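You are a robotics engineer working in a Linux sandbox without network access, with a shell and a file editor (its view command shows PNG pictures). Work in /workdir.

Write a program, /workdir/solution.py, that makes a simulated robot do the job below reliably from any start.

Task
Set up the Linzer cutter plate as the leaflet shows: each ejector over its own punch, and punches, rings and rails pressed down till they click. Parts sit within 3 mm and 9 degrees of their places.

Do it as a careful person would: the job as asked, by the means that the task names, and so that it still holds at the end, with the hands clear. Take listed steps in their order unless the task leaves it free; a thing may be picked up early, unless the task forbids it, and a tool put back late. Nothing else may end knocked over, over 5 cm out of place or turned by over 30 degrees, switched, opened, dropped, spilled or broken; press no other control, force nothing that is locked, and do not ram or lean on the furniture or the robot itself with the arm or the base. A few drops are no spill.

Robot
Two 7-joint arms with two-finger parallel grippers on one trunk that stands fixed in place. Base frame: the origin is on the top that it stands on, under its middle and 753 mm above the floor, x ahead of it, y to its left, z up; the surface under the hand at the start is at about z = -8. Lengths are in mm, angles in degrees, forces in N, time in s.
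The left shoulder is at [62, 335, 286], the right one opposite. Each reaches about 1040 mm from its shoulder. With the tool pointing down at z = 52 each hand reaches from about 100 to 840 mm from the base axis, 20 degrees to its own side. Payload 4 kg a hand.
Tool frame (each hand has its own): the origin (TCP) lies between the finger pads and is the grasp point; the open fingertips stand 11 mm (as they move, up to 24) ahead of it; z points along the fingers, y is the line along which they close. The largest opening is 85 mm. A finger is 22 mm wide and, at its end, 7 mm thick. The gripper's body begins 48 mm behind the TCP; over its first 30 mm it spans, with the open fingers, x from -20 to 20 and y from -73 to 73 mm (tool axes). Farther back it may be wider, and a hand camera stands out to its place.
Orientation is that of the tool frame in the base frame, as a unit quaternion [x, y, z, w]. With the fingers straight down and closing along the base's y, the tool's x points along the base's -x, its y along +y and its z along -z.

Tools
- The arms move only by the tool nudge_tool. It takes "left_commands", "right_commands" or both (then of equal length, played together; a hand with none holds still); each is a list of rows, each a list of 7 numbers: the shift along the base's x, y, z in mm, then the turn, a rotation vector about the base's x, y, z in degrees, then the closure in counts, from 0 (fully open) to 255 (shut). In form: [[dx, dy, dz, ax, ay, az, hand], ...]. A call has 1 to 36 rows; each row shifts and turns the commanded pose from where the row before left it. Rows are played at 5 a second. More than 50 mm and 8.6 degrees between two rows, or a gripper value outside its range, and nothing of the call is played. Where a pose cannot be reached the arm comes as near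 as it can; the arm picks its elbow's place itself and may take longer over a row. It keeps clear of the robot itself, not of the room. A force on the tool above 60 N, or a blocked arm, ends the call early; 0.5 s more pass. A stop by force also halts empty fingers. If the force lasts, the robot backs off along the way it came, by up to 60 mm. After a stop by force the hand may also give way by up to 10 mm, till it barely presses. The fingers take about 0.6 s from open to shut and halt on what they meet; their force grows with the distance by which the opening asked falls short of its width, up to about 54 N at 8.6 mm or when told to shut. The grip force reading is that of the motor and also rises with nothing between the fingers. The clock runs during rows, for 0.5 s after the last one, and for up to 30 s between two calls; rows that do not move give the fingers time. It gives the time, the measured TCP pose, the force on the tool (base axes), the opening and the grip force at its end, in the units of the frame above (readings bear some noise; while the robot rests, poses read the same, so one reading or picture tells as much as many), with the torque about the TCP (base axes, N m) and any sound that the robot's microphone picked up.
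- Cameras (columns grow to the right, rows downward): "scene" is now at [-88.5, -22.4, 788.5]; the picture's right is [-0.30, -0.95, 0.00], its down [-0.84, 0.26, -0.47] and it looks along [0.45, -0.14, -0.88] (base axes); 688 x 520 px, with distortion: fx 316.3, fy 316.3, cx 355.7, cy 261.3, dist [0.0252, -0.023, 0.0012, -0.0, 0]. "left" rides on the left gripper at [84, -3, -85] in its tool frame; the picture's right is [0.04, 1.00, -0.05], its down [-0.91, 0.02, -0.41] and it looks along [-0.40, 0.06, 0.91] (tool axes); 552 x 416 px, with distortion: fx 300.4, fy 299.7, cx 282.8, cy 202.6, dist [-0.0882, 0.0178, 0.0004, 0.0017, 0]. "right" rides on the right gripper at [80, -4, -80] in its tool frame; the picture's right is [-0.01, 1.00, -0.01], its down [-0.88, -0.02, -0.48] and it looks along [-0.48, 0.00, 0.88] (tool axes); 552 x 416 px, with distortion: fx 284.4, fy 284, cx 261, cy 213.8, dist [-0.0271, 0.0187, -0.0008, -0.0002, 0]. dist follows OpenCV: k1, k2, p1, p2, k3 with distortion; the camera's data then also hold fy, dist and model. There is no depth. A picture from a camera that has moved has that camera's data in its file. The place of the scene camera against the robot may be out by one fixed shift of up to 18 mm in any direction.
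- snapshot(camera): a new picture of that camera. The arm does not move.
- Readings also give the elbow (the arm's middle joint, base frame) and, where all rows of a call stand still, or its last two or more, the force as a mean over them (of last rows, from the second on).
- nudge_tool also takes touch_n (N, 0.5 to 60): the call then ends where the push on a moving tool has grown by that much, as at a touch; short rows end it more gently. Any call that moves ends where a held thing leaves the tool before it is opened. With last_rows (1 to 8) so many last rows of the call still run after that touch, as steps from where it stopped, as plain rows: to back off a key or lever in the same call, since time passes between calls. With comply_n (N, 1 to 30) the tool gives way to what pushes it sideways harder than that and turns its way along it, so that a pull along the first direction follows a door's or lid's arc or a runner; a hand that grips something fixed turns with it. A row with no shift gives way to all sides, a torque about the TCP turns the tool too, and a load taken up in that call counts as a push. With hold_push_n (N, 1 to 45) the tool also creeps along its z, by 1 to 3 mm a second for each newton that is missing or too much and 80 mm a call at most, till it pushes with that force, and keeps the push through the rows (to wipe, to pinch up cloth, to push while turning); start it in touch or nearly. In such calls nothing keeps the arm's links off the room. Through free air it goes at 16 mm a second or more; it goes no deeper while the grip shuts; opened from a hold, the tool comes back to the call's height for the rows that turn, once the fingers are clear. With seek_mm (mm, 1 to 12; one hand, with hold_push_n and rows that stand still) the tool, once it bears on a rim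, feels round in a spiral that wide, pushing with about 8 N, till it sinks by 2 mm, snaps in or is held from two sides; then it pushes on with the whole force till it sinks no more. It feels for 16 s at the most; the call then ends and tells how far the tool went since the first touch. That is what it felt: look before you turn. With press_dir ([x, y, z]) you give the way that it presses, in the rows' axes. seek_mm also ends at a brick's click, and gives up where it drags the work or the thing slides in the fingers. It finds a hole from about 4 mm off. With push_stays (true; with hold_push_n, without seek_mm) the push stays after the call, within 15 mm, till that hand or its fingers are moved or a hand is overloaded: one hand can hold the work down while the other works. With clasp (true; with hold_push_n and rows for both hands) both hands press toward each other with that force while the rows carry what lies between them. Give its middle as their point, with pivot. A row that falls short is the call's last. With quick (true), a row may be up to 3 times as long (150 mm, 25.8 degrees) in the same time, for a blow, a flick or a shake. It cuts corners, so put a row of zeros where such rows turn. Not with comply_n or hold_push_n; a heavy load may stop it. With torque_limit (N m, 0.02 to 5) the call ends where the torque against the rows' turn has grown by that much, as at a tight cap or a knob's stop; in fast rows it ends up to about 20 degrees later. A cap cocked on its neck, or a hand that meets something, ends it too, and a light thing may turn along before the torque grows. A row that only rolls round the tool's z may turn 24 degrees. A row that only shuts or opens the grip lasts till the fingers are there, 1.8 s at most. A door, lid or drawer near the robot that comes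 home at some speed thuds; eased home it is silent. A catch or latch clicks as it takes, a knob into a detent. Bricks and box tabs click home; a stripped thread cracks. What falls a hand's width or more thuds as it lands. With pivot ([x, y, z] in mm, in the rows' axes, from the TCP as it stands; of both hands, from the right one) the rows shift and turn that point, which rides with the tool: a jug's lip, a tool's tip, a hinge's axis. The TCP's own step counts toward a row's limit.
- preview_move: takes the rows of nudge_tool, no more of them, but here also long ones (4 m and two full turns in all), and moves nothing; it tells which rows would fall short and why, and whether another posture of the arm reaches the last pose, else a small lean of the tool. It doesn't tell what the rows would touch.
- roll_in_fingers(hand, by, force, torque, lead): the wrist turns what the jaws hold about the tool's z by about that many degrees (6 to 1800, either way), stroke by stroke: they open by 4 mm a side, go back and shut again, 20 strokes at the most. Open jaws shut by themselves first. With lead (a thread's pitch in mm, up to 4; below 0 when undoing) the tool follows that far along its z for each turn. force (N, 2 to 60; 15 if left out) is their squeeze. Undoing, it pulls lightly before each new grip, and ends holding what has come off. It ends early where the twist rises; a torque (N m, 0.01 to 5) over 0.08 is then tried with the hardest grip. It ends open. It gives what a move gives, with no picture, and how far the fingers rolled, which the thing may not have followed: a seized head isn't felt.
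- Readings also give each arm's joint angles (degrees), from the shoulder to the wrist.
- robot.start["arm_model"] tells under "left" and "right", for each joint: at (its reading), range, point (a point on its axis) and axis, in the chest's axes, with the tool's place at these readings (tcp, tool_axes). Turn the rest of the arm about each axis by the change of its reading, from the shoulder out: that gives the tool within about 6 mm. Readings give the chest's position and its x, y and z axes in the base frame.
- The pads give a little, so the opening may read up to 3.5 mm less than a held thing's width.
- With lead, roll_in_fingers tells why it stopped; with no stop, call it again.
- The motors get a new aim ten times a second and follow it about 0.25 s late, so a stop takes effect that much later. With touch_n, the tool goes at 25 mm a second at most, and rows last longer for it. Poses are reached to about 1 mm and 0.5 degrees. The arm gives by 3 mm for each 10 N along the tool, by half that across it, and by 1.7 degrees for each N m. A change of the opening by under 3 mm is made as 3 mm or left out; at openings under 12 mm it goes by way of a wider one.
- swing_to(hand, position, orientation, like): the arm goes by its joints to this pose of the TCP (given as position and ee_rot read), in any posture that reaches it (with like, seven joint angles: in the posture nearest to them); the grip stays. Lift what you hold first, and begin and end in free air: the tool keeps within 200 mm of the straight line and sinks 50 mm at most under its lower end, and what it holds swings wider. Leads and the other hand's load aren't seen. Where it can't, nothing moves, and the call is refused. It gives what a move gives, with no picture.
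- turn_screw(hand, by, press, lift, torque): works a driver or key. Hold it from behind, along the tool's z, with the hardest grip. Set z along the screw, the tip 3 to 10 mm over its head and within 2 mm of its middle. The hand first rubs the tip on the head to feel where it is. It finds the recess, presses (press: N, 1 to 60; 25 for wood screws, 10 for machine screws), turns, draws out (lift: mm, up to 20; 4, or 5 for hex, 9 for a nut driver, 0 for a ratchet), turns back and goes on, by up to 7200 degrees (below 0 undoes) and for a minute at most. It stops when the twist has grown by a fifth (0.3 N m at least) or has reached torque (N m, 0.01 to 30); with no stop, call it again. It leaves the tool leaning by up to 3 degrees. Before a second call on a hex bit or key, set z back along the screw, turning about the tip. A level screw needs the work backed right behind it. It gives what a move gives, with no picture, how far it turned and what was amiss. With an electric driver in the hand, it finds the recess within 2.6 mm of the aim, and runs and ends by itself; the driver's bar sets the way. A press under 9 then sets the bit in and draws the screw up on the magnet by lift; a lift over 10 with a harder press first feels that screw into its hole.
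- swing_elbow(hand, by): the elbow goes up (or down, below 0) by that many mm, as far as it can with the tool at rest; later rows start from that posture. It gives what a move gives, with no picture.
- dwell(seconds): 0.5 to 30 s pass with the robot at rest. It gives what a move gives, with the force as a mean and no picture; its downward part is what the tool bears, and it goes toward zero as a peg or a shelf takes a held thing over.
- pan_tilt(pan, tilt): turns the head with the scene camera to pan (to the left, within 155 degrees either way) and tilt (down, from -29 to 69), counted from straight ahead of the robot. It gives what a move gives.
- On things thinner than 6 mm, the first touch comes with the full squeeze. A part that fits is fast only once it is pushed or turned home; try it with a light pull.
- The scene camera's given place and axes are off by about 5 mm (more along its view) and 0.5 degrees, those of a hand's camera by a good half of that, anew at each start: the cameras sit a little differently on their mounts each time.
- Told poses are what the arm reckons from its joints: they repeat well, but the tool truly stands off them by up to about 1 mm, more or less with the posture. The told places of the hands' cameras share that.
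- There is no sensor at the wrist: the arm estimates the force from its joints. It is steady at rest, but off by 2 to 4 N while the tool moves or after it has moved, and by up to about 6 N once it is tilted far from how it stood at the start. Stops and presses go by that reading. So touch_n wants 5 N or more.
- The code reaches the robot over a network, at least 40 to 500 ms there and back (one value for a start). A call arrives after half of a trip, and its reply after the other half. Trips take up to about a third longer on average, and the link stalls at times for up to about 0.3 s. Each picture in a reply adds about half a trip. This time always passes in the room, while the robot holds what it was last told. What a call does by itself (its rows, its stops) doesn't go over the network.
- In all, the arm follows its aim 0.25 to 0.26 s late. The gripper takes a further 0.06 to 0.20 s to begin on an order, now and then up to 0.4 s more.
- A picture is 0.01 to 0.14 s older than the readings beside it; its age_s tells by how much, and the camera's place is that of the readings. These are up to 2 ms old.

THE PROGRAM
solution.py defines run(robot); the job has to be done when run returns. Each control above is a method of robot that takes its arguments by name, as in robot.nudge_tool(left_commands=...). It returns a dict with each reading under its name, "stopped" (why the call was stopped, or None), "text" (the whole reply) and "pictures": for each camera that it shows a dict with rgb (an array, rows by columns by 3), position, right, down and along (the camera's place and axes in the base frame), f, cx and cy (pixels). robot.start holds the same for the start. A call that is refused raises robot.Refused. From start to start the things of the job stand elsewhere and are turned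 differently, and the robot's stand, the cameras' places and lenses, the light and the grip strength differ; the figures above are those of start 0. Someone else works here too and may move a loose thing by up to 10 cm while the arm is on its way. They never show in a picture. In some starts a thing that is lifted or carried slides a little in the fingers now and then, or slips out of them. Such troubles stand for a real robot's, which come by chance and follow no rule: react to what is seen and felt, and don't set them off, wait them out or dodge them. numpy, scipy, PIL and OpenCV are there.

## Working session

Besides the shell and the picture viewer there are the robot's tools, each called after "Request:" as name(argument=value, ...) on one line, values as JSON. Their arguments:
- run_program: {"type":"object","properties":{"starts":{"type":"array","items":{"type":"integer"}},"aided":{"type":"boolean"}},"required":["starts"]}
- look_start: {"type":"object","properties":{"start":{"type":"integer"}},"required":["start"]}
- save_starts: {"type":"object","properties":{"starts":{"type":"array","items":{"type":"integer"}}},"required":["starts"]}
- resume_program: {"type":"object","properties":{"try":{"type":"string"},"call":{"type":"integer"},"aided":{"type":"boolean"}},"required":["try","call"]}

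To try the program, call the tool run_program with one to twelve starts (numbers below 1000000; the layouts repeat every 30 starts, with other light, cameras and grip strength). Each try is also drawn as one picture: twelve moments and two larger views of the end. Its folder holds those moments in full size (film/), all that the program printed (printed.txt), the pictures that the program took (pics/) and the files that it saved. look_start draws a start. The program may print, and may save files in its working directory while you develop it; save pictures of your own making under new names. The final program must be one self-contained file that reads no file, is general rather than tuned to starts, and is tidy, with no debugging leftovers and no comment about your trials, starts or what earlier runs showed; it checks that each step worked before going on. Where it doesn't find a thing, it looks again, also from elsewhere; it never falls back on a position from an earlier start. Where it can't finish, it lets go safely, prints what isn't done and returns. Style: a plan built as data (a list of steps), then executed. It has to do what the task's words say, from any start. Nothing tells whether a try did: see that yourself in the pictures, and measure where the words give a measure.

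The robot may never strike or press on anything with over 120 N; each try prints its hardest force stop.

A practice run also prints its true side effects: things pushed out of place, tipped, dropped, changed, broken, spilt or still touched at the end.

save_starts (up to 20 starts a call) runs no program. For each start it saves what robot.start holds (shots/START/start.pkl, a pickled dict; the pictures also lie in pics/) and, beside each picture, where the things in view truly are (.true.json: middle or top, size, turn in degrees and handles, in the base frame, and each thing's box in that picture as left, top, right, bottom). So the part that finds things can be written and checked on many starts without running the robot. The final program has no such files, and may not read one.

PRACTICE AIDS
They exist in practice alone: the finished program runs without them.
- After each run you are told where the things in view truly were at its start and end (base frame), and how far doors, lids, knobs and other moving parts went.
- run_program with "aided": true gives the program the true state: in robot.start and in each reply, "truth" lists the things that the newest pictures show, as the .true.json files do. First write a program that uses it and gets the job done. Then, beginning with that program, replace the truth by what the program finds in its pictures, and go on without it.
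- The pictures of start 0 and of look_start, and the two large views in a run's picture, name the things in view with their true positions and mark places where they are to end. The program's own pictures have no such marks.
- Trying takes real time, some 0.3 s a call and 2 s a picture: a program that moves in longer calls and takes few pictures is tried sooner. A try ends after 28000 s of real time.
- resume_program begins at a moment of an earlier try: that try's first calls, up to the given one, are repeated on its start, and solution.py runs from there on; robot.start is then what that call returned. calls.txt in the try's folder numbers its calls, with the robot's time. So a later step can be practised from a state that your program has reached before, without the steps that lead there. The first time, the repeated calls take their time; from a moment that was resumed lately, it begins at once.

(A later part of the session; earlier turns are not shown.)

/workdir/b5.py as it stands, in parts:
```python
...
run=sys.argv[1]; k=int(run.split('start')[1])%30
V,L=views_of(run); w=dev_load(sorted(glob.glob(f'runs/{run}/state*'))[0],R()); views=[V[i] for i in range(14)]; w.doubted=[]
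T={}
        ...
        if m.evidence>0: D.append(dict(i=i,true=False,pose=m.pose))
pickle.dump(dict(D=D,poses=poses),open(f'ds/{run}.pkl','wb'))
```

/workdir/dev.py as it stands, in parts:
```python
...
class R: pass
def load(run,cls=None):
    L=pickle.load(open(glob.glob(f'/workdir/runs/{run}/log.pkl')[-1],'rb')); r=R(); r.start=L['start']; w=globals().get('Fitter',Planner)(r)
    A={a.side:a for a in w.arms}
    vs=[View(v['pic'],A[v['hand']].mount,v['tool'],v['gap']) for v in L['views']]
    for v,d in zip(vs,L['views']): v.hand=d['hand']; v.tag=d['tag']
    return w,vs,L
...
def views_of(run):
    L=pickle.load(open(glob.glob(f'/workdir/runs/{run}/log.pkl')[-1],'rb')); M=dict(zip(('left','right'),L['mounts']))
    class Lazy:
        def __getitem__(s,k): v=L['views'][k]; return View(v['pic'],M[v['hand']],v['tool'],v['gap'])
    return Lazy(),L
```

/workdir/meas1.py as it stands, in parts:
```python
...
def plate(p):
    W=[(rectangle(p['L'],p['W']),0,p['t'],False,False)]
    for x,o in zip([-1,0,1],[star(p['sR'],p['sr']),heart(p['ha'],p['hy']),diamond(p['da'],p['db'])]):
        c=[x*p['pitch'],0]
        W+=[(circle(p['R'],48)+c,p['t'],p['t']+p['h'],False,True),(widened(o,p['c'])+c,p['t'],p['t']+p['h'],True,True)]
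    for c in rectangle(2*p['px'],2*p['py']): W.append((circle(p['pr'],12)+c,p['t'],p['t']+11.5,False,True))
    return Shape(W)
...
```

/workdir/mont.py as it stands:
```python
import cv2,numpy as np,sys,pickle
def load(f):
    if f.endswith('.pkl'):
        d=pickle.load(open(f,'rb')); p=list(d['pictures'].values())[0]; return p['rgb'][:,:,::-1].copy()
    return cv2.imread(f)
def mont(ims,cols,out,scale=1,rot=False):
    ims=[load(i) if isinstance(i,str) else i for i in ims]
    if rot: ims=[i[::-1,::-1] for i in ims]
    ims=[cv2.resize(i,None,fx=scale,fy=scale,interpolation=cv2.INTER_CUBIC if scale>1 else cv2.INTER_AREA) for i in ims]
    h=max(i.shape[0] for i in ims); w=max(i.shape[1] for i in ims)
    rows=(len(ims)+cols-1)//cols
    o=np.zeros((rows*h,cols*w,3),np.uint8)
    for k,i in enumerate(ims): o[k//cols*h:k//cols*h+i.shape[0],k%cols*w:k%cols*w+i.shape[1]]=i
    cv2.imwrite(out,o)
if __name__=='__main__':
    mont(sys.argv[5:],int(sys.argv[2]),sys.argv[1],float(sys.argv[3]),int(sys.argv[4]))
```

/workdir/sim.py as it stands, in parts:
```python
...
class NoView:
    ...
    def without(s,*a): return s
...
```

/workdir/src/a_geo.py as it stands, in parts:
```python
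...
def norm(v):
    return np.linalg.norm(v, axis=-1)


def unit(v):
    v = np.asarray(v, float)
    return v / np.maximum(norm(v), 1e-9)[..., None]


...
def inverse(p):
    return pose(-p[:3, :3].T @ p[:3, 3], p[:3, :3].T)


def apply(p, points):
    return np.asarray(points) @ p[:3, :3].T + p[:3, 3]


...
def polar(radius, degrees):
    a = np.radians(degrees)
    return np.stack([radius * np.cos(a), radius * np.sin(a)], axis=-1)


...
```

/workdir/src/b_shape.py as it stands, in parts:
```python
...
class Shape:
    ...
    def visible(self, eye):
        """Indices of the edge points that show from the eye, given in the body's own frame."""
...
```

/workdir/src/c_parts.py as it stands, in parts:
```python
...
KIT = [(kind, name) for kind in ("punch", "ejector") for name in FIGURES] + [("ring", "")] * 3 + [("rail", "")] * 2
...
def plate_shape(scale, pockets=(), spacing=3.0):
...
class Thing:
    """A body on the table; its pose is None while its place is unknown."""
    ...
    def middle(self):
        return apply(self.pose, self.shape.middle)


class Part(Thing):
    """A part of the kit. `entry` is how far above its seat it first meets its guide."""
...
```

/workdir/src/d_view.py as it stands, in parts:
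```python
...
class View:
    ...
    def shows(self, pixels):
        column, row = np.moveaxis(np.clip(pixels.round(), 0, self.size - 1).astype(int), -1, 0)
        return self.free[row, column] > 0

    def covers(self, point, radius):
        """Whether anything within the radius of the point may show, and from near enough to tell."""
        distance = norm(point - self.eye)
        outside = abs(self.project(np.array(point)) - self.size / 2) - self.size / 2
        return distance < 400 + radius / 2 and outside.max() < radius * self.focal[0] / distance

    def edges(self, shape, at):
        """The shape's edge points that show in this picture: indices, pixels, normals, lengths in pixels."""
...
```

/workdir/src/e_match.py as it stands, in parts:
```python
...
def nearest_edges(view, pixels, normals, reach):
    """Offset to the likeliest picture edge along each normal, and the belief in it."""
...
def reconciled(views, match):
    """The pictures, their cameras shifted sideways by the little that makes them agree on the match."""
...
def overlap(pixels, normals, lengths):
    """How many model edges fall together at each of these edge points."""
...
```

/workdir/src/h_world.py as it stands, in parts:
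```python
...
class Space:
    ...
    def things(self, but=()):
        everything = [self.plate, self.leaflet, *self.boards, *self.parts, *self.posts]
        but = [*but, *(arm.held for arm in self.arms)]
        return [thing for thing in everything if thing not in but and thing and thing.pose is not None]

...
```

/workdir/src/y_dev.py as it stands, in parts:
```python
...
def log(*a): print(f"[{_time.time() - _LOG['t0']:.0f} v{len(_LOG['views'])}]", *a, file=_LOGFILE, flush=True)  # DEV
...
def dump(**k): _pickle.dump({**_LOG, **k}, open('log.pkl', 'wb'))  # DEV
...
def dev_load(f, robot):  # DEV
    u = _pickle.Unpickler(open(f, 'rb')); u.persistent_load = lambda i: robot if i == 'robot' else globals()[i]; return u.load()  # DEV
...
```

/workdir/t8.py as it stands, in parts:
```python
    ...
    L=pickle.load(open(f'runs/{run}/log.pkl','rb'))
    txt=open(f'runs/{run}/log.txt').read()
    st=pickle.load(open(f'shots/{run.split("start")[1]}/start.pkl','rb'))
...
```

```bash
cd /workdir; cat > b6.py <<'E'
"""per-edge-point data for true/false matches"""
exec(open('dev.py').read())
def points(shape,views,at):
    R_=[]
    for j,view in enumerate(views):
        index,pixels,normals,lengths=view.edges(shape,at)
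        if not len(index): continue
        o,t=nearest_edges(view,pixels,normals,1.5); lengths=lengths/overlap(pixels,normals,lengths)
        ch=[]
        for d in polar(1,np.arange(8)*45+10):
            q=pixels+d*RAD*view.focal[0]/norm(view.eye-at[:3,3]); oo,tt=nearest_edges(view,q,normals,1.5); ch.append(np.where(view.shows(q),tt*np.exp(-(oo/1.5)**2),np.nan))
        v2=view.without([Thing('',shape,at)]); c2=[]
        for d in polar(1,np.arange(8)*45+10):
            q=pixels+d*25*view.focal[0]/norm(view.eye-at[:3,3]); oo,tt=nearest_edges(view,q,normals,1.5); c2.append(np.where(v2.shows(q),tt*np.exp(-(oo/1.5)**2),np.nan))
        if not hasattr(view,'soft'):
            view.soft=copy(view); view.soft.slope=[cv2.GaussianBlur(g,(0,0),0.8) for g in view.slope]; view.soft.grain=float(np.median(norm(np.dstack(view.soft.slope))))
            view.nb=view.without([],w.boards)
        o2,t2=nearest_edges(view.soft,pixels,normals,1.5)
        ray=unit(apply(at,shape.points[index])-view.eye); up=np.full(len(index),-1.)
        for f in (shape.face_a,shape.face_b):
            n=f[index]@at[:3,:3].T; d=(ray*n).sum(1); up=np.maximum(up,np.where(d<0,(ray-2*d[:,None]*n)[:,2],-1))
        R_.append(np.c_[np.full(len(index),j),lengths,t*np.exp(-(o/1.5)**2),shape.crosswise[index],np.nanmean(ch,0),np.nanmean(c2,0),t2*np.exp(-(o2/2)**2),view.nb.shows(pixels),up,shape.wall[index]])
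    return np.vstack(R_) if R_ else None
import warnings; warnings.simplefilter('ignore'); RAD=9
run=sys.argv[1]; S=pickle.load(open(f'ds/{run}.pkl','rb')); out=[]
V,L=views_of(run); states=sorted(glob.glob(f'runs/{run}/state*')); w=dev_load(states[0],R()); views=[V[i] for i in range(14)]; old=w.parts
w.plate.shape=plate_shape(w.scale,w.pockets); w.parts=[Part(kind,name,w.scale) for kind,name in KIT]
for p,q in zip(w.parts,S['poses']): p.pose=q
if run[-2:] in ('89','95'): w.parts[1].pose=S['D'][1]['pose']=old[1].pose
allc=[v.without(w.things(w.boards),[w.plate]) for v in views]
for d in S['D']:
    p=w.parts[d['i']]; m=apply(d['pose'],p.shape.middle)
    vs=[v.without(w.things([p,*w.boards]),[w.plate]) for v in views if v.covers(m,p.shape.radius+28)] if d['true'] else [v for v in allc if v.covers(m,p.shape.radius+28)]
    out.append(dict(run=run[9:],set='survey',name=p.name,kind=p.kind,true=d['true'],pose=d['pose'],m=m,off=m[1]-w.plate.middle[1],P=points(p.shape,vs,d['pose'])))
G=[]
for l in open(f'runs/{run}/log.txt'):
    if '] standoff' in l: G.append(int(l.split('v')[1].split(']')[0]))
for N in L['notes']:
    if N['what']=='inspect':
        p=[p for p in w.parts if p.name==N['name']][0]; m=apply(N['pose'],p.shape.middle)
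        true=N['n']+1 in G or any(q.name==p.name and norm(q.middle-m)<5 for q in w.parts)
        others=[q for q in w.parts if q.kind in {'punch':'ejector ring rail','ejector':'ring rail','ring':'rail','rail':''}[p.kind]]
        out.append(dict(run=run[9:],set='inspect',n=N['n'],name=p.name,kind=p.kind,true=true,pose=N['pose'],m=m,off=m[1]-w.plate.middle[1],P=points(p.shape,reconciled([V[k].without(others) for k in (N['n']-2,N['n']-1)],Thing('',p.shape,N['pose'])),N['pose'])))
pickle.dump([o for o in out if o['P'] is not None],open(f'ds/{run}.feat','wb'))
E
time (ls runs | grep -E "^0(18|19|2)" | timeout 570 xargs -P2 -n1 python3 b6.py 2>&1 | tail -5); ls ds/*.feat | wc -l
```

```text
22
real	0m52.547s
user	1m31.172s
sys	0m9.825s
```

```bash
cd /workdir; cat > t4.py <<'E'
import pickle,glob,numpy as np
np.set_printoptions(precision=2,suppress=True,linewidth=200)
D=[d for f in sorted(glob.glob('ds/*.feat')) for d in pickle.load(open(f,'rb'))]
def wm(x,w): 
    k=~np.isnan(x); return (x[k]*w[k]).sum()/(w[k].sum()+1)
def old(d): j,l,t,c,ch,c2,t2,nb,up,wall=d['P'].T; return (wm(t,l)-.35)*l.sum()**.25
def cur(d): j,l,t,c,ch,c2,t2,nb,up,wall=d['P'].T; return min(old(d),(l*c*(t-.35)).sum()/np.sqrt((l*c).sum()+20)/3)
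def report(name,f,show=0):
    print('==',name)
    for kind in ('punch','ejector','ring','rail'):
        s=f'{kind[:4]:5}'
        for st in ('survey','inspect'):
            T=sorted(((f(d),d) for d in D if d['kind']==kind and d['set']==st and d['true']),key=lambda e:e[0]); F=sorted(((f(d),d) for d in D if d['kind']==kind and d['set']==st and not d['true']),key=lambda e:-e[0])
            s+=f" | T{np.array([t[0] for t in T[:4]])} med {T[len(T)//2][0]:.2f} F{np.array([t[0] for t in F[:4]])}"
            if st=='survey': s+=f" inv {sum(any(v>t and e['run']==d['run'] and (e['name']==d['name'] or kind=='ejector') for v,e in F) for t,d in T)}"
            if show and kind in('punch','rail'): s+='\n     '+' '.join(f"{d['run'][-3:]}/{d.get('n','')}{d['name'][:2]}({d['m'][0]:.0f},{d['off']:.0f})" for v,d in T[:show]+F[:show])+'\n'
        print(s)
if __name__=='__main__':
    report('old',old,4); report('cur',cur)
    def f(d): j,l,t,c,ch,c2,t2,nb,up,wall=d['P'].T; l=l*nb; return (wm(t,l)-.35)*l.sum()**.25
    report('noboard',f,4)
    def f(d): j,l,t,c,ch,c2,t2,nb,up,wall=d['P'].T; l=l*nb; return (wm(t,l)-wm(c2,l)-.15)*l.sum()**.25
    report('noboard surround',f,4)
    def f(d): j,l,t,c,ch,c2,t2,nb,up,wall=d['P'].T; l=l*nb; return (wm(t2,l)-1.5*wm(c2,l)-.15)*l.sum()**.25
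    report('noboard surround soft',f)
E
python3 t4.py
```

```text
== old
punc  | T[0.57 0.77 0.82 0.93] med 1.69 F[1.71 1.7  1.67 1.45] inv 6
     126/st(442,248) 103/st(357,162) 111/he(229,427) 95/st(449,244) 91/st(501,-164) 61/di(505,160) 61/he(501,158) 61/st(505,158)
 | T[-0.06 -0.03  0.    0.18] med 1.55 F[1.14 1.09 1.07 1.05]
     90/35he(251,-387) 103/67he(443,248) 103/79he(443,248) 103/73he(442,248) 90/44he(253,-387) 90/24he(254,-395) 90/33he(251,-379) 90/29he(251,-381)

ejec  | T[1.72 2.02 2.1  2.22] med 2.69 F[1.3  1.21 1.1  1.07] inv 0 | T[1.2  1.41 1.53 1.69] med 2.67 F[-0.21 -0.98 -1.19 -1.86]
ring  | T[0.66 0.8  1.01 1.15] med 1.92 F[1.05 0.83 0.59 0.5 ] inv 0 | T[0.82 0.87 0.93 0.98] med 1.88 F[]
rail  | T[1.36 1.53 1.67 1.8 ] med 2.65 F[2.33 2.07 1.94 1.82] inv 0
     124/ra(412,-274) 124/ra(476,-304) 111/ra(322,-288) 101/ra(329,-271) 61/ra(514,91) 61/ra(512,-19) 136/ra(342,-320) 62/ra(521,231)
 | T[1.64 2.04 2.16 2.22] med 2.62 F[0.73 0.73 0.72 0.72]
     124/99ra(476,-303) 95/96ra(350,-267) 127/78ra(367,-280) 89/92ra(380,298) 141/228ra(377,-6) 111/160ra(443,302) 111/164ra(444,295) 111/172ra(443,302)

== cur
punc  | T[0.12 0.57 0.77 0.87] med 1.51 F[1.04 0.93 0.93 0.92] inv 1 | T[-0.61 -0.03  0.    0.13] med 1.55 F[0.5  0.41 0.35 0.28]
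ejec  | T[1.72 2.02 2.1  2.22] med 2.69 F[1.26 1.13 1.05 1.01] inv 0 | T[1.2  1.41 1.53 1.69] med 2.67 F[-0.21 -1.79 -2.39 -3.5 ]
ring  | T[0.66 0.8  1.01 1.15] med 1.92 F[0.59 0.5  0.49 0.44] inv 0 | T[0.82 0.87 0.93 0.98] med 1.88 F[]
rail  | T[0.46 0.79 1.01 1.22] med 1.87 F[0.97 0.64 0.59 0.58] inv 1 | T[-0.18 -0.15 -0.15 -0.13] med 1.24 F[ 0.   -0.41 -1.34 -1.4 ]
== noboard
punc  | T[0.57 0.74 0.82 0.82] med 1.60 F[1.41 1.33 1.3  1.28] inv 5
     126/st(442,248) 95/st(449,244) 111/he(229,427) 103/st(357,162) 90/di(261,-413) 90/he(260,-411) 90/st(256,-413) 62/he(205,-596)
 | T[-0.97 -0.8  -0.68 -0.37] med 1.55 F[0.57 0.54 0.51 0.5 ]
     90/35he(251,-387) 90/41he(253,-395) 90/26he(253,-393) 90/38he(253,-393) 90/52di(236,-365) 126/182di(215,-617) 126/222di(214,-617) 123/77di(334,-74)

ejec  | T[1.63 1.98 2.02 2.17] med 2.68 F[1.3  1.21 1.1  1.07] inv 0 | T[1.2  1.41 1.53 1.64] med 2.67 F[-0.18 -0.98 -1.19 -1.86]
ring  | T[0.66 0.84 1.01 1.05] med 1.89 F[1.08 0.83 0.59 0.5 ] inv 0 | T[0.82 0.87 0.93 0.98] med 1.87 F[]
rail  | T[1.36 1.55 1.67 1.79] med 2.62 F[2.07 1.99 1.98 1.79] inv 0
     124/ra(412,-274) 124/ra(476,-304) 111/ra(322,-288) 101/ra(329,-271) 61/ra(512,-19) 136/ra(342,-320) 61/ra(514,91) 106/ra(620,-194)
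 | T[1.64 2.03 2.16 2.19] med 2.60 F[ 0.74 -0.69 -0.76 -1.04]
     124/99ra(476,-303) 95/96ra(350,-267) 127/78ra(367,-280) 89/92ra(380,298) 141/228ra(377,-6) 111/168ra(444,293) 141/164ra(380,-3) 111/156ra(443,302)

== noboard surround
punc  | T[1.29 1.37 1.44 1.47] med 2.29 F[1.64 1.63 1.57 1.54] inv 0
     126/st(442,248) 111/he(229,427) 124/st(212,223) 95/he(486,408) 90/di(261,-413) 91/di(277,-378) 90/he(260,-411) 90/st(256,-413)
 | T[-0.42 -0.38 -0.21  0.06] med 2.34 F[1.15 1.14 0.9  0.89]
     90/35he(251,-387) 90/41he(253,-395) 90/26he(253,-393) 90/38he(253,-393) 126/22he(466,337) 123/77di(334,-74) 126/182di(215,-617) 123/92di(414,-552)

ejec  | T[2.37 2.69 2.82 2.84] med 3.46 F[1.69 1.55 1.5  1.42] inv 0 | T[2.14 2.44 2.54 2.57] med 3.60 F[ 0.51 -0.38 -0.46 -0.87]
ring  | T[1.41 1.67 1.82 1.88] med 2.71 F[1.45 1.33 1.22 1.  ] inv 0 | T[1.66 1.73 1.87 1.91] med 2.77 F[]
rail  | T[2.29 2.31 2.41 2.51] med 3.32 F[2.8  2.68 2.53 2.44] inv 0
     120/ra(219,-367) 103/ra(327,-332) 124/ra(412,-274) 124/ra(476,-304) 61/ra(512,-19) 61/ra(514,91) 136/ra(342,-320) 90/ra(513,-71)
 | T[2.46 2.96 3.04 3.08] med 3.58 F[ 1.58  0.15  0.11 -0.2 ]
     124/99ra(476,-303) 103/134ra(428,-336) 95/96ra(350,-267) 89/92ra(380,298) 141/228ra(377,-6) 111/168ra(444,293) 141/164ra(380,-3) 111/156ra(443,302)

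== noboard surround soft
punc  | T[1.25 1.38 1.4  1.41] med 2.24 F[1.71 1.62 1.59 1.49] inv 0 | T[-0.42 -0.35 -0.19  0.13] med 2.39 F[1.28 1.12 0.96 0.96]
ejec  | T[2.6  2.68 2.74 2.77] med 3.45 F[1.78 1.7  1.68 1.65] inv 0 | T[2.5  2.65 2.79 2.86] med 3.72 F[ 0.46 -0.59 -0.62 -0.93]
ring  | T[1.57 1.92 1.99 2.01] med 2.66 F[1.53 1.49 1.44 1.27] inv 0 | T[1.82 1.92 2.03 2.07] med 2.88 F[]
rail  | T[1.55 1.94 2.14 2.2 ] med 3.16 F[3.01 2.89 2.71 2.7 ] inv 2 | T[2.61 2.77 2.79 2.93] med 3.51 F[ 1.89  0.06  0.03 -0.34]
```

```bash
cd /workdir; cat > t5.py <<'E'
import t4
from t4 import *
from scipy.optimize import minimize
for d in D:
    if d['set']=='inspect':
        if d['run']=='90' and d['kind']=='punch' and d['off']<-300: d['true']=False
        if d['run']=='123' and d['n']==77: d['true']=True
D[:]=[d for d in D if not(d['run']=='141' and d.get('n',0)==228)]
def feats(d):
    j,l,t,c,ch,c2,t2,nb,up,wall=d['P'].T; L=l*nb
    return dict(share=wm(t,L),sur=wm(c2,L),near=wm(ch,L),end=wm(t,L*c),endsur=wm(c2,L*c),len=np.log(L.sum()+20),soft=wm(t2,L),endsoft=wm(t2,L*c),up=wm(t,L*(up>0)),long=wm(t,L*(1-c)),hole=wm(t2,L*(wall>0)))
if __name__=='__main__':
  for kind in ('punch','rail'):
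    S=[d for d in D if d['kind']==kind]; F=[feats(d) for d in S]; y=np.array([1 if d['true'] else -1 for d in S]); print(kind,(y>0).sum(),(y<0).sum())
    def fitl(keys):
        A=np.array([[f[k] for k in keys]+[1] for f in F]); r=minimize(lambda w:np.logaddexp(0,-y*(A@w)).sum()+1e-3*(w[:-1]**2).sum(),np.zeros(A.shape[1])); return r.fun,r.x
    keys=[]
    for _ in range(6):
        res=sorted((fitl(keys+[k])[0],k) for k in F[0] if k not in keys); keys.append(res[0][1]); print(keys,fitl(keys)[1],[(round(a),k) for a,k in res[:3]])
    for keys in (['share','end','sur','len'],['share','end','sur','endsur','len'],['share','end','near','len']): print(keys,*fitl(keys))
E
python3 t5.py
```

```text
punch 210 726
['len'] [  7.45 -44.94] [(106, 'len'), (187, 'end'), (198, 'endsoft')]
['len', 'end'] [ 10.22  29.61 -77.45] [(22, 'end'), (22, 'share'), (24, 'soft')]
['len', 'end', 'share'] [ 12.1   17.2   22.33 -92.95] [(15, 'share'), (15, 'soft'), (16, 'up')]
['len', 'end', 'share', 'sur'] [  9.35  12.8   21.83 -30.88 -71.39] [(12, 'sur'), (12, 'endsur'), (13, 'up')]
['len', 'end', 'share', 'sur', 'up'] [  9.08   9.91  17.58 -28.04   7.55 -70.57] [(11, 'up'), (11, 'endsur'), (12, 'soft')]
['len', 'end', 'share', 'sur', 'up', 'endsur'] [  8.6   10.    18.06 -20.25   7.58 -22.42 -67.09] [(10, 'endsur'), (11, 'soft'), (11, 'long')]
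['share', 'end', 'sur', 'len'] 11.96955017904964 [ 21.83  12.8  -30.88   9.35 -71.39]
['share', 'end', 'sur', 'endsur', 'len'] 11.229610328243847 [ 22.34  12.79 -23.55 -21.51   8.93 -68.31]
['share', 'end', 'near', 'len'] 14.38698211110652 [ 22.82  16.19  -7.69  11.47 -87.53]
rail 106 451
['up'] [13.99 -8.53] [(58, 'up'), (70, 'long'), (82, 'hole')]
['up', 'len'] [ 29.85   9.91 -88.36] [(4, 'len'), (34, 'endsoft'), (34, 'end')]
['up', 'len', 'endsoft'] [  19.49   11.38   17.31 -100.09] [(2, 'endsoft'), (2, 'end'), (2, 'share')]
['up', 'len', 'endsoft', 'long'] [   8.71   11.31   14.82   14.36 -100.7 ] [(1, 'long'), (1, 'share'), (1, 'soft')]
['up', 'len', 'endsoft', 'long', 'share'] [   6.     11.71   13.5    10.42   10.1  -104.88] [(1, 'share'), (1, 'end'), (1, 'soft')]
['up', 'len', 'endsoft', 'long', 'share', 'end'] [   6.08   12.54    9.48   10.42    9.71    6.54 -111.37] [(1, 'end'), (1, 'soft'), (1, 'sur')]
['share', 'end', 'sur', 'len'] 1.5045609902486219 [ 21.72  14.14  -2.12  10.63 -93.88]
['share', 'end', 'sur', 'endsur', 'len'] 1.5042669757700566 [ 21.73  14.1   -2.12  -0.53  10.61 -93.76]
['share', 'end', 'near', 'len'] 1.4829960592713014 [ 20.66  15.05   4.2   10.51 -93.71]
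```

```bash
cd /workdir; cat > t6.py <<'E'
from t5 import *
def sc(d,P=None,nbon=True):
    j,l,t,c,ch,c2,t2,nb,up,wall=(d['P'] if P is None else P).T; L=l*nb if nbon else l
    return 2*wm(t,L)+wm(t,L*c)-2*wm(c2,L)+0.8*np.log((L.sum()+20)/{'punch':500,'ejector':1000,'ring':1500,'rail':3000}[d['kind']])
report('lin',sc,4)
report('lin, boards unmasked',lambda d:sc(d,None,False))
def few(d):
    P=d['P']; best=np.argsort(-np.bincount(P[:,0].astype(int),P[:,1]))[:3]; return sc(d,P[np.isin(P[:,0],best)])
report('3 views',few)
for k in ('punch','ejector','ring','rail'): print(k,[np.percentile([d['P'][:,1].sum() for d in D if d['kind']==k and d['true'] and d['set']==s],[0,10,50,90]).round() for s in ('survey','inspect')])
E
python3 t6.py
```

```text
== lin
punc  | T[1.02 1.35 1.39 1.39] med 2.11 F[1.1  1.02 1.02 0.98] inv 0
     111/he(229,427) 141/he(231,423) 95/he(486,408) 120/st(331,424) 123/he(405,-547) 90/st(454,-545) 123/st(405,-551) 90/he(441,-547)
 | T[1.11 1.15 1.26 1.37] med 2.16 F[1.37 1.19 1.08 1.  ]
     103/67he(443,248) 103/79he(443,248) 103/73he(442,248) 123/77di(334,-74) 126/22he(466,337) 103/62he(442,249) 123/52di(332,-76) 126/142di(215,-614)

ejec  | T[1.63 1.79 1.82 1.82] med 2.37 F[0.74 0.72 0.71 0.64] inv 0 | T[1.7  1.89 1.89 1.98] med 2.53 F[0.82 0.48 0.39 0.22]
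ring  | T[0.73 0.76 0.79 0.97] med 1.69 F[ 0.13  0.07 -0.04 -0.06] inv 0 | T[1.1  1.15 1.26 1.29] med 1.76 F[]
rail  | T[0.88 0.95 1.15 1.26] med 1.74 F[0.65 0.53 0.39 0.37] inv 0
     141/ra(338,-427) 111/ra(340,-425) 103/ra(327,-332) 120/ra(219,-367) 90/ra(513,-71) 106/ra(341,-318) 136/ra(342,-320) 136/ra(348,-312)
 | T[1.28 1.32 1.32 1.33] med 1.68 F[ 0.35 -0.13 -0.31 -0.34]
     124/99ra(476,-303) 136/258ra(460,-389) 136/283ra(460,-389) 136/123ra(460,-389) 141/164ra(380,-3) 111/168ra(444,293) 111/156ra(443,302) 111/172ra(443,302)

== lin, boards unmasked
punc  | T[1.02 1.35 1.39 1.46] med 2.18 F[1.52 1.18 1.15 1.1 ] inv 0 | T[1.18 1.21 1.32 1.37] med 2.16 F[1.37 1.27 1.08 1.01]
ejec  | T[1.78 1.91 1.93 1.93] med 2.41 F[0.74 0.72 0.71 0.64] inv 0 | T[1.7  1.89 1.98 1.98] med 2.53 F[0.87 0.48 0.39 0.22]
ring  | T[0.76 0.81 0.96 1.02] med 1.69 F[ 0.13  0.07 -0.04 -0.06] inv 0 | T[1.1  1.15 1.29 1.32] med 1.76 F[]
rail  | T[1.15 1.26 1.34 1.34] med 1.77 F[1.53 1.53 1.5  1.49] inv 4 | T[1.29 1.37 1.37 1.38] med 1.73 F[0.85 0.65 0.65 0.64]
== 3 views
punc  | T[1.02 1.35 1.39 1.39] med 1.95 F[1.1  1.02 1.02 0.98] inv 0 | T[1.11 1.15 1.26 1.37] med 2.16 F[1.37 1.19 1.08 1.  ]
ejec  | T[1.63 1.79 1.8  1.82] med 2.26 F[0.68 0.67 0.64 0.6 ] inv 0 | T[1.7  1.89 1.89 1.98] med 2.53 F[0.82 0.48 0.39 0.22]
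ring  | T[0.73 0.76 0.79 0.97] med 1.51 F[ 0.13  0.07 -0.04 -0.06] inv 0 | T[1.1  1.15 1.26 1.29] med 1.76 F[]
rail  | T[0.88 0.95 0.97 0.99] med 1.37 F[0.61 0.37 0.24 0.22] inv 0 | T[1.28 1.32 1.32 1.33] med 1.68 F[ 0.35 -0.13 -0.31 -0.34]
punch [array([ 239.,  315.,  547., 1334.]), array([433., 506., 626., 814.])]
ejector [array([ 524.,  700.,  982., 1887.]), array([ 953., 1082., 1270., 1424.])]
ring [array([ 416.,  685.,  999., 1757.]), array([ 978., 1065., 1162., 1318.])]
rail [array([1378., 1656., 2547., 3560.]), array([1792., 2121., 2465., 2781.])]
```

```bash
cd /workdir; python3 - <<'E'
s=open('b6.py').read()
s=s.replace("up,shape.wall[index]])","up,np.full(len(index),view.focal[0]/norm(view.eye-at[:3,3])/len(shape.visible(apply(inverse(at),view.eye))))])")
open('b6.py','w').write(s)
E
ls runs | grep -E "^0(18|19|2)" | timeout 570 xargs -P2 -n1 python3 b6.py 2>&1 | tail -5; cat > t6.py <<'E'
from t5 import *
def sc(d,a=0.8,b=2):
    j,l,t,c,ch,c2,t2,nb,up,ex=d['P'].T; L=l*nb
    return 2*wm(t,L)+wm(t,L*c)-b*wm(c2,L)+a*np.log((ex*nb).sum()+0.1)
report('exposure',sc,4); report('0.5',lambda d:sc(d,.5));report('0.6 3',lambda d:sc(d,.6,3))
E
python3 t6.py
```

```text
== exposure
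punc  | T[1.9  2.1  2.17 2.21] med 2.82 F[2.07 1.94 1.94 1.93] inv 0
     111/he(229,427) 124/st(212,223) 141/he(231,423) 126/he(474,338) 123/he(405,-547) 91/di(307,-537) 123/he(285,-554) 123/di(308,-545)
 | T[2.   2.03 2.14 2.29] med 2.99 F[2.26 2.05 2.04 2.03]
     103/67he(443,248) 103/79he(443,248) 103/73he(442,248) 123/77di(334,-74) 126/22he(466,337) 126/127di(286,-571) 103/62he(442,249) 126/87di(286,-572)

ejec  | T[2.54 2.59 2.61 2.69] med 3.26 F[1.57 1.54 1.52 1.49] inv 0 | T[2.6  2.8  2.82 2.84] med 3.40 F[1.71 1.37 1.29 1.14]
ring  | T[1.79 1.99 2.12 2.22] med 2.89 F[1.32 1.31 1.31 1.3 ] inv 0 | T[2.32 2.41 2.53 2.55] med 2.98 F[]
rail  | T[2.   2.06 2.3  2.34] med 2.81 F[2.1  2.01 1.78 1.58] inv 0
     141/ra(338,-427) 111/ra(340,-425) 103/ra(428,-336) 124/ra(412,-274) 90/ra(513,-71) 106/ra(341,-318) 106/ra(342,-305) 91/ra(423,-252)
 | T[2.34 2.44 2.46 2.48] med 2.74 F[1.37 0.95 0.77 0.74]
     124/99ra(476,-303) 89/92ra(380,298) 141/130ra(376,-5) 103/134ra(428,-336) 141/164ra(380,-3) 111/168ra(444,293) 111/156ra(443,302) 111/172ra(443,302)

== 0.5
punc  | T[1.68 1.88 2.02 2.02] med 2.47 F[1.94 1.88 1.87 1.82] inv 0 | T[1.65 1.69 1.8  1.91] med 2.59 F[1.83 1.7  1.69 1.67]
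ejec  | T[2.3  2.46 2.53 2.57] med 2.94 F[1.71 1.56 1.54 1.47] inv 0 | T[2.24 2.38 2.45 2.46] med 3.01 F[1.37 0.99 0.91 0.73]
ring  | T[1.75 1.79 1.94 1.94] med 2.52 F[1.45 1.33 1.3  1.18] inv 0 | T[1.96 2.03 2.13 2.16] med 2.61 F[]
rail  | T[1.94 1.95 1.97 2.02] med 2.46 F[2.11 1.8  1.57 1.56] inv 0 | T[2.   2.11 2.14 2.15] med 2.41 F[1.02 0.73 0.58 0.55]
== 0.6 3
punc  | T[1.69 1.88 1.99 2.02] med 2.53 F[1.92 1.78 1.74 1.72] inv 0 | T[1.72 1.76 1.87 1.97] med 2.68 F[1.93 1.77 1.67 1.67]
ejec  | T[2.32 2.46 2.46 2.55] med 2.98 F[1.56 1.47 1.44 1.44] inv 0 | T[2.32 2.49 2.55 2.56] med 3.10 F[1.41 1.02 0.96 0.83]
ring  | T[1.75 1.77 1.96 1.99] med 2.58 F[1.31 1.28 1.22 1.12] inv 0 | T[2.03 2.11 2.23 2.23] med 2.70 F[]
rail  | T[1.91 1.93 1.95 2.02] med 2.50 F[2.06 1.79 1.56 1.46] inv 1 | T[2.03 2.13 2.15 2.17] med 2.45 F[1.06 0.74 0.58 0.55]
```

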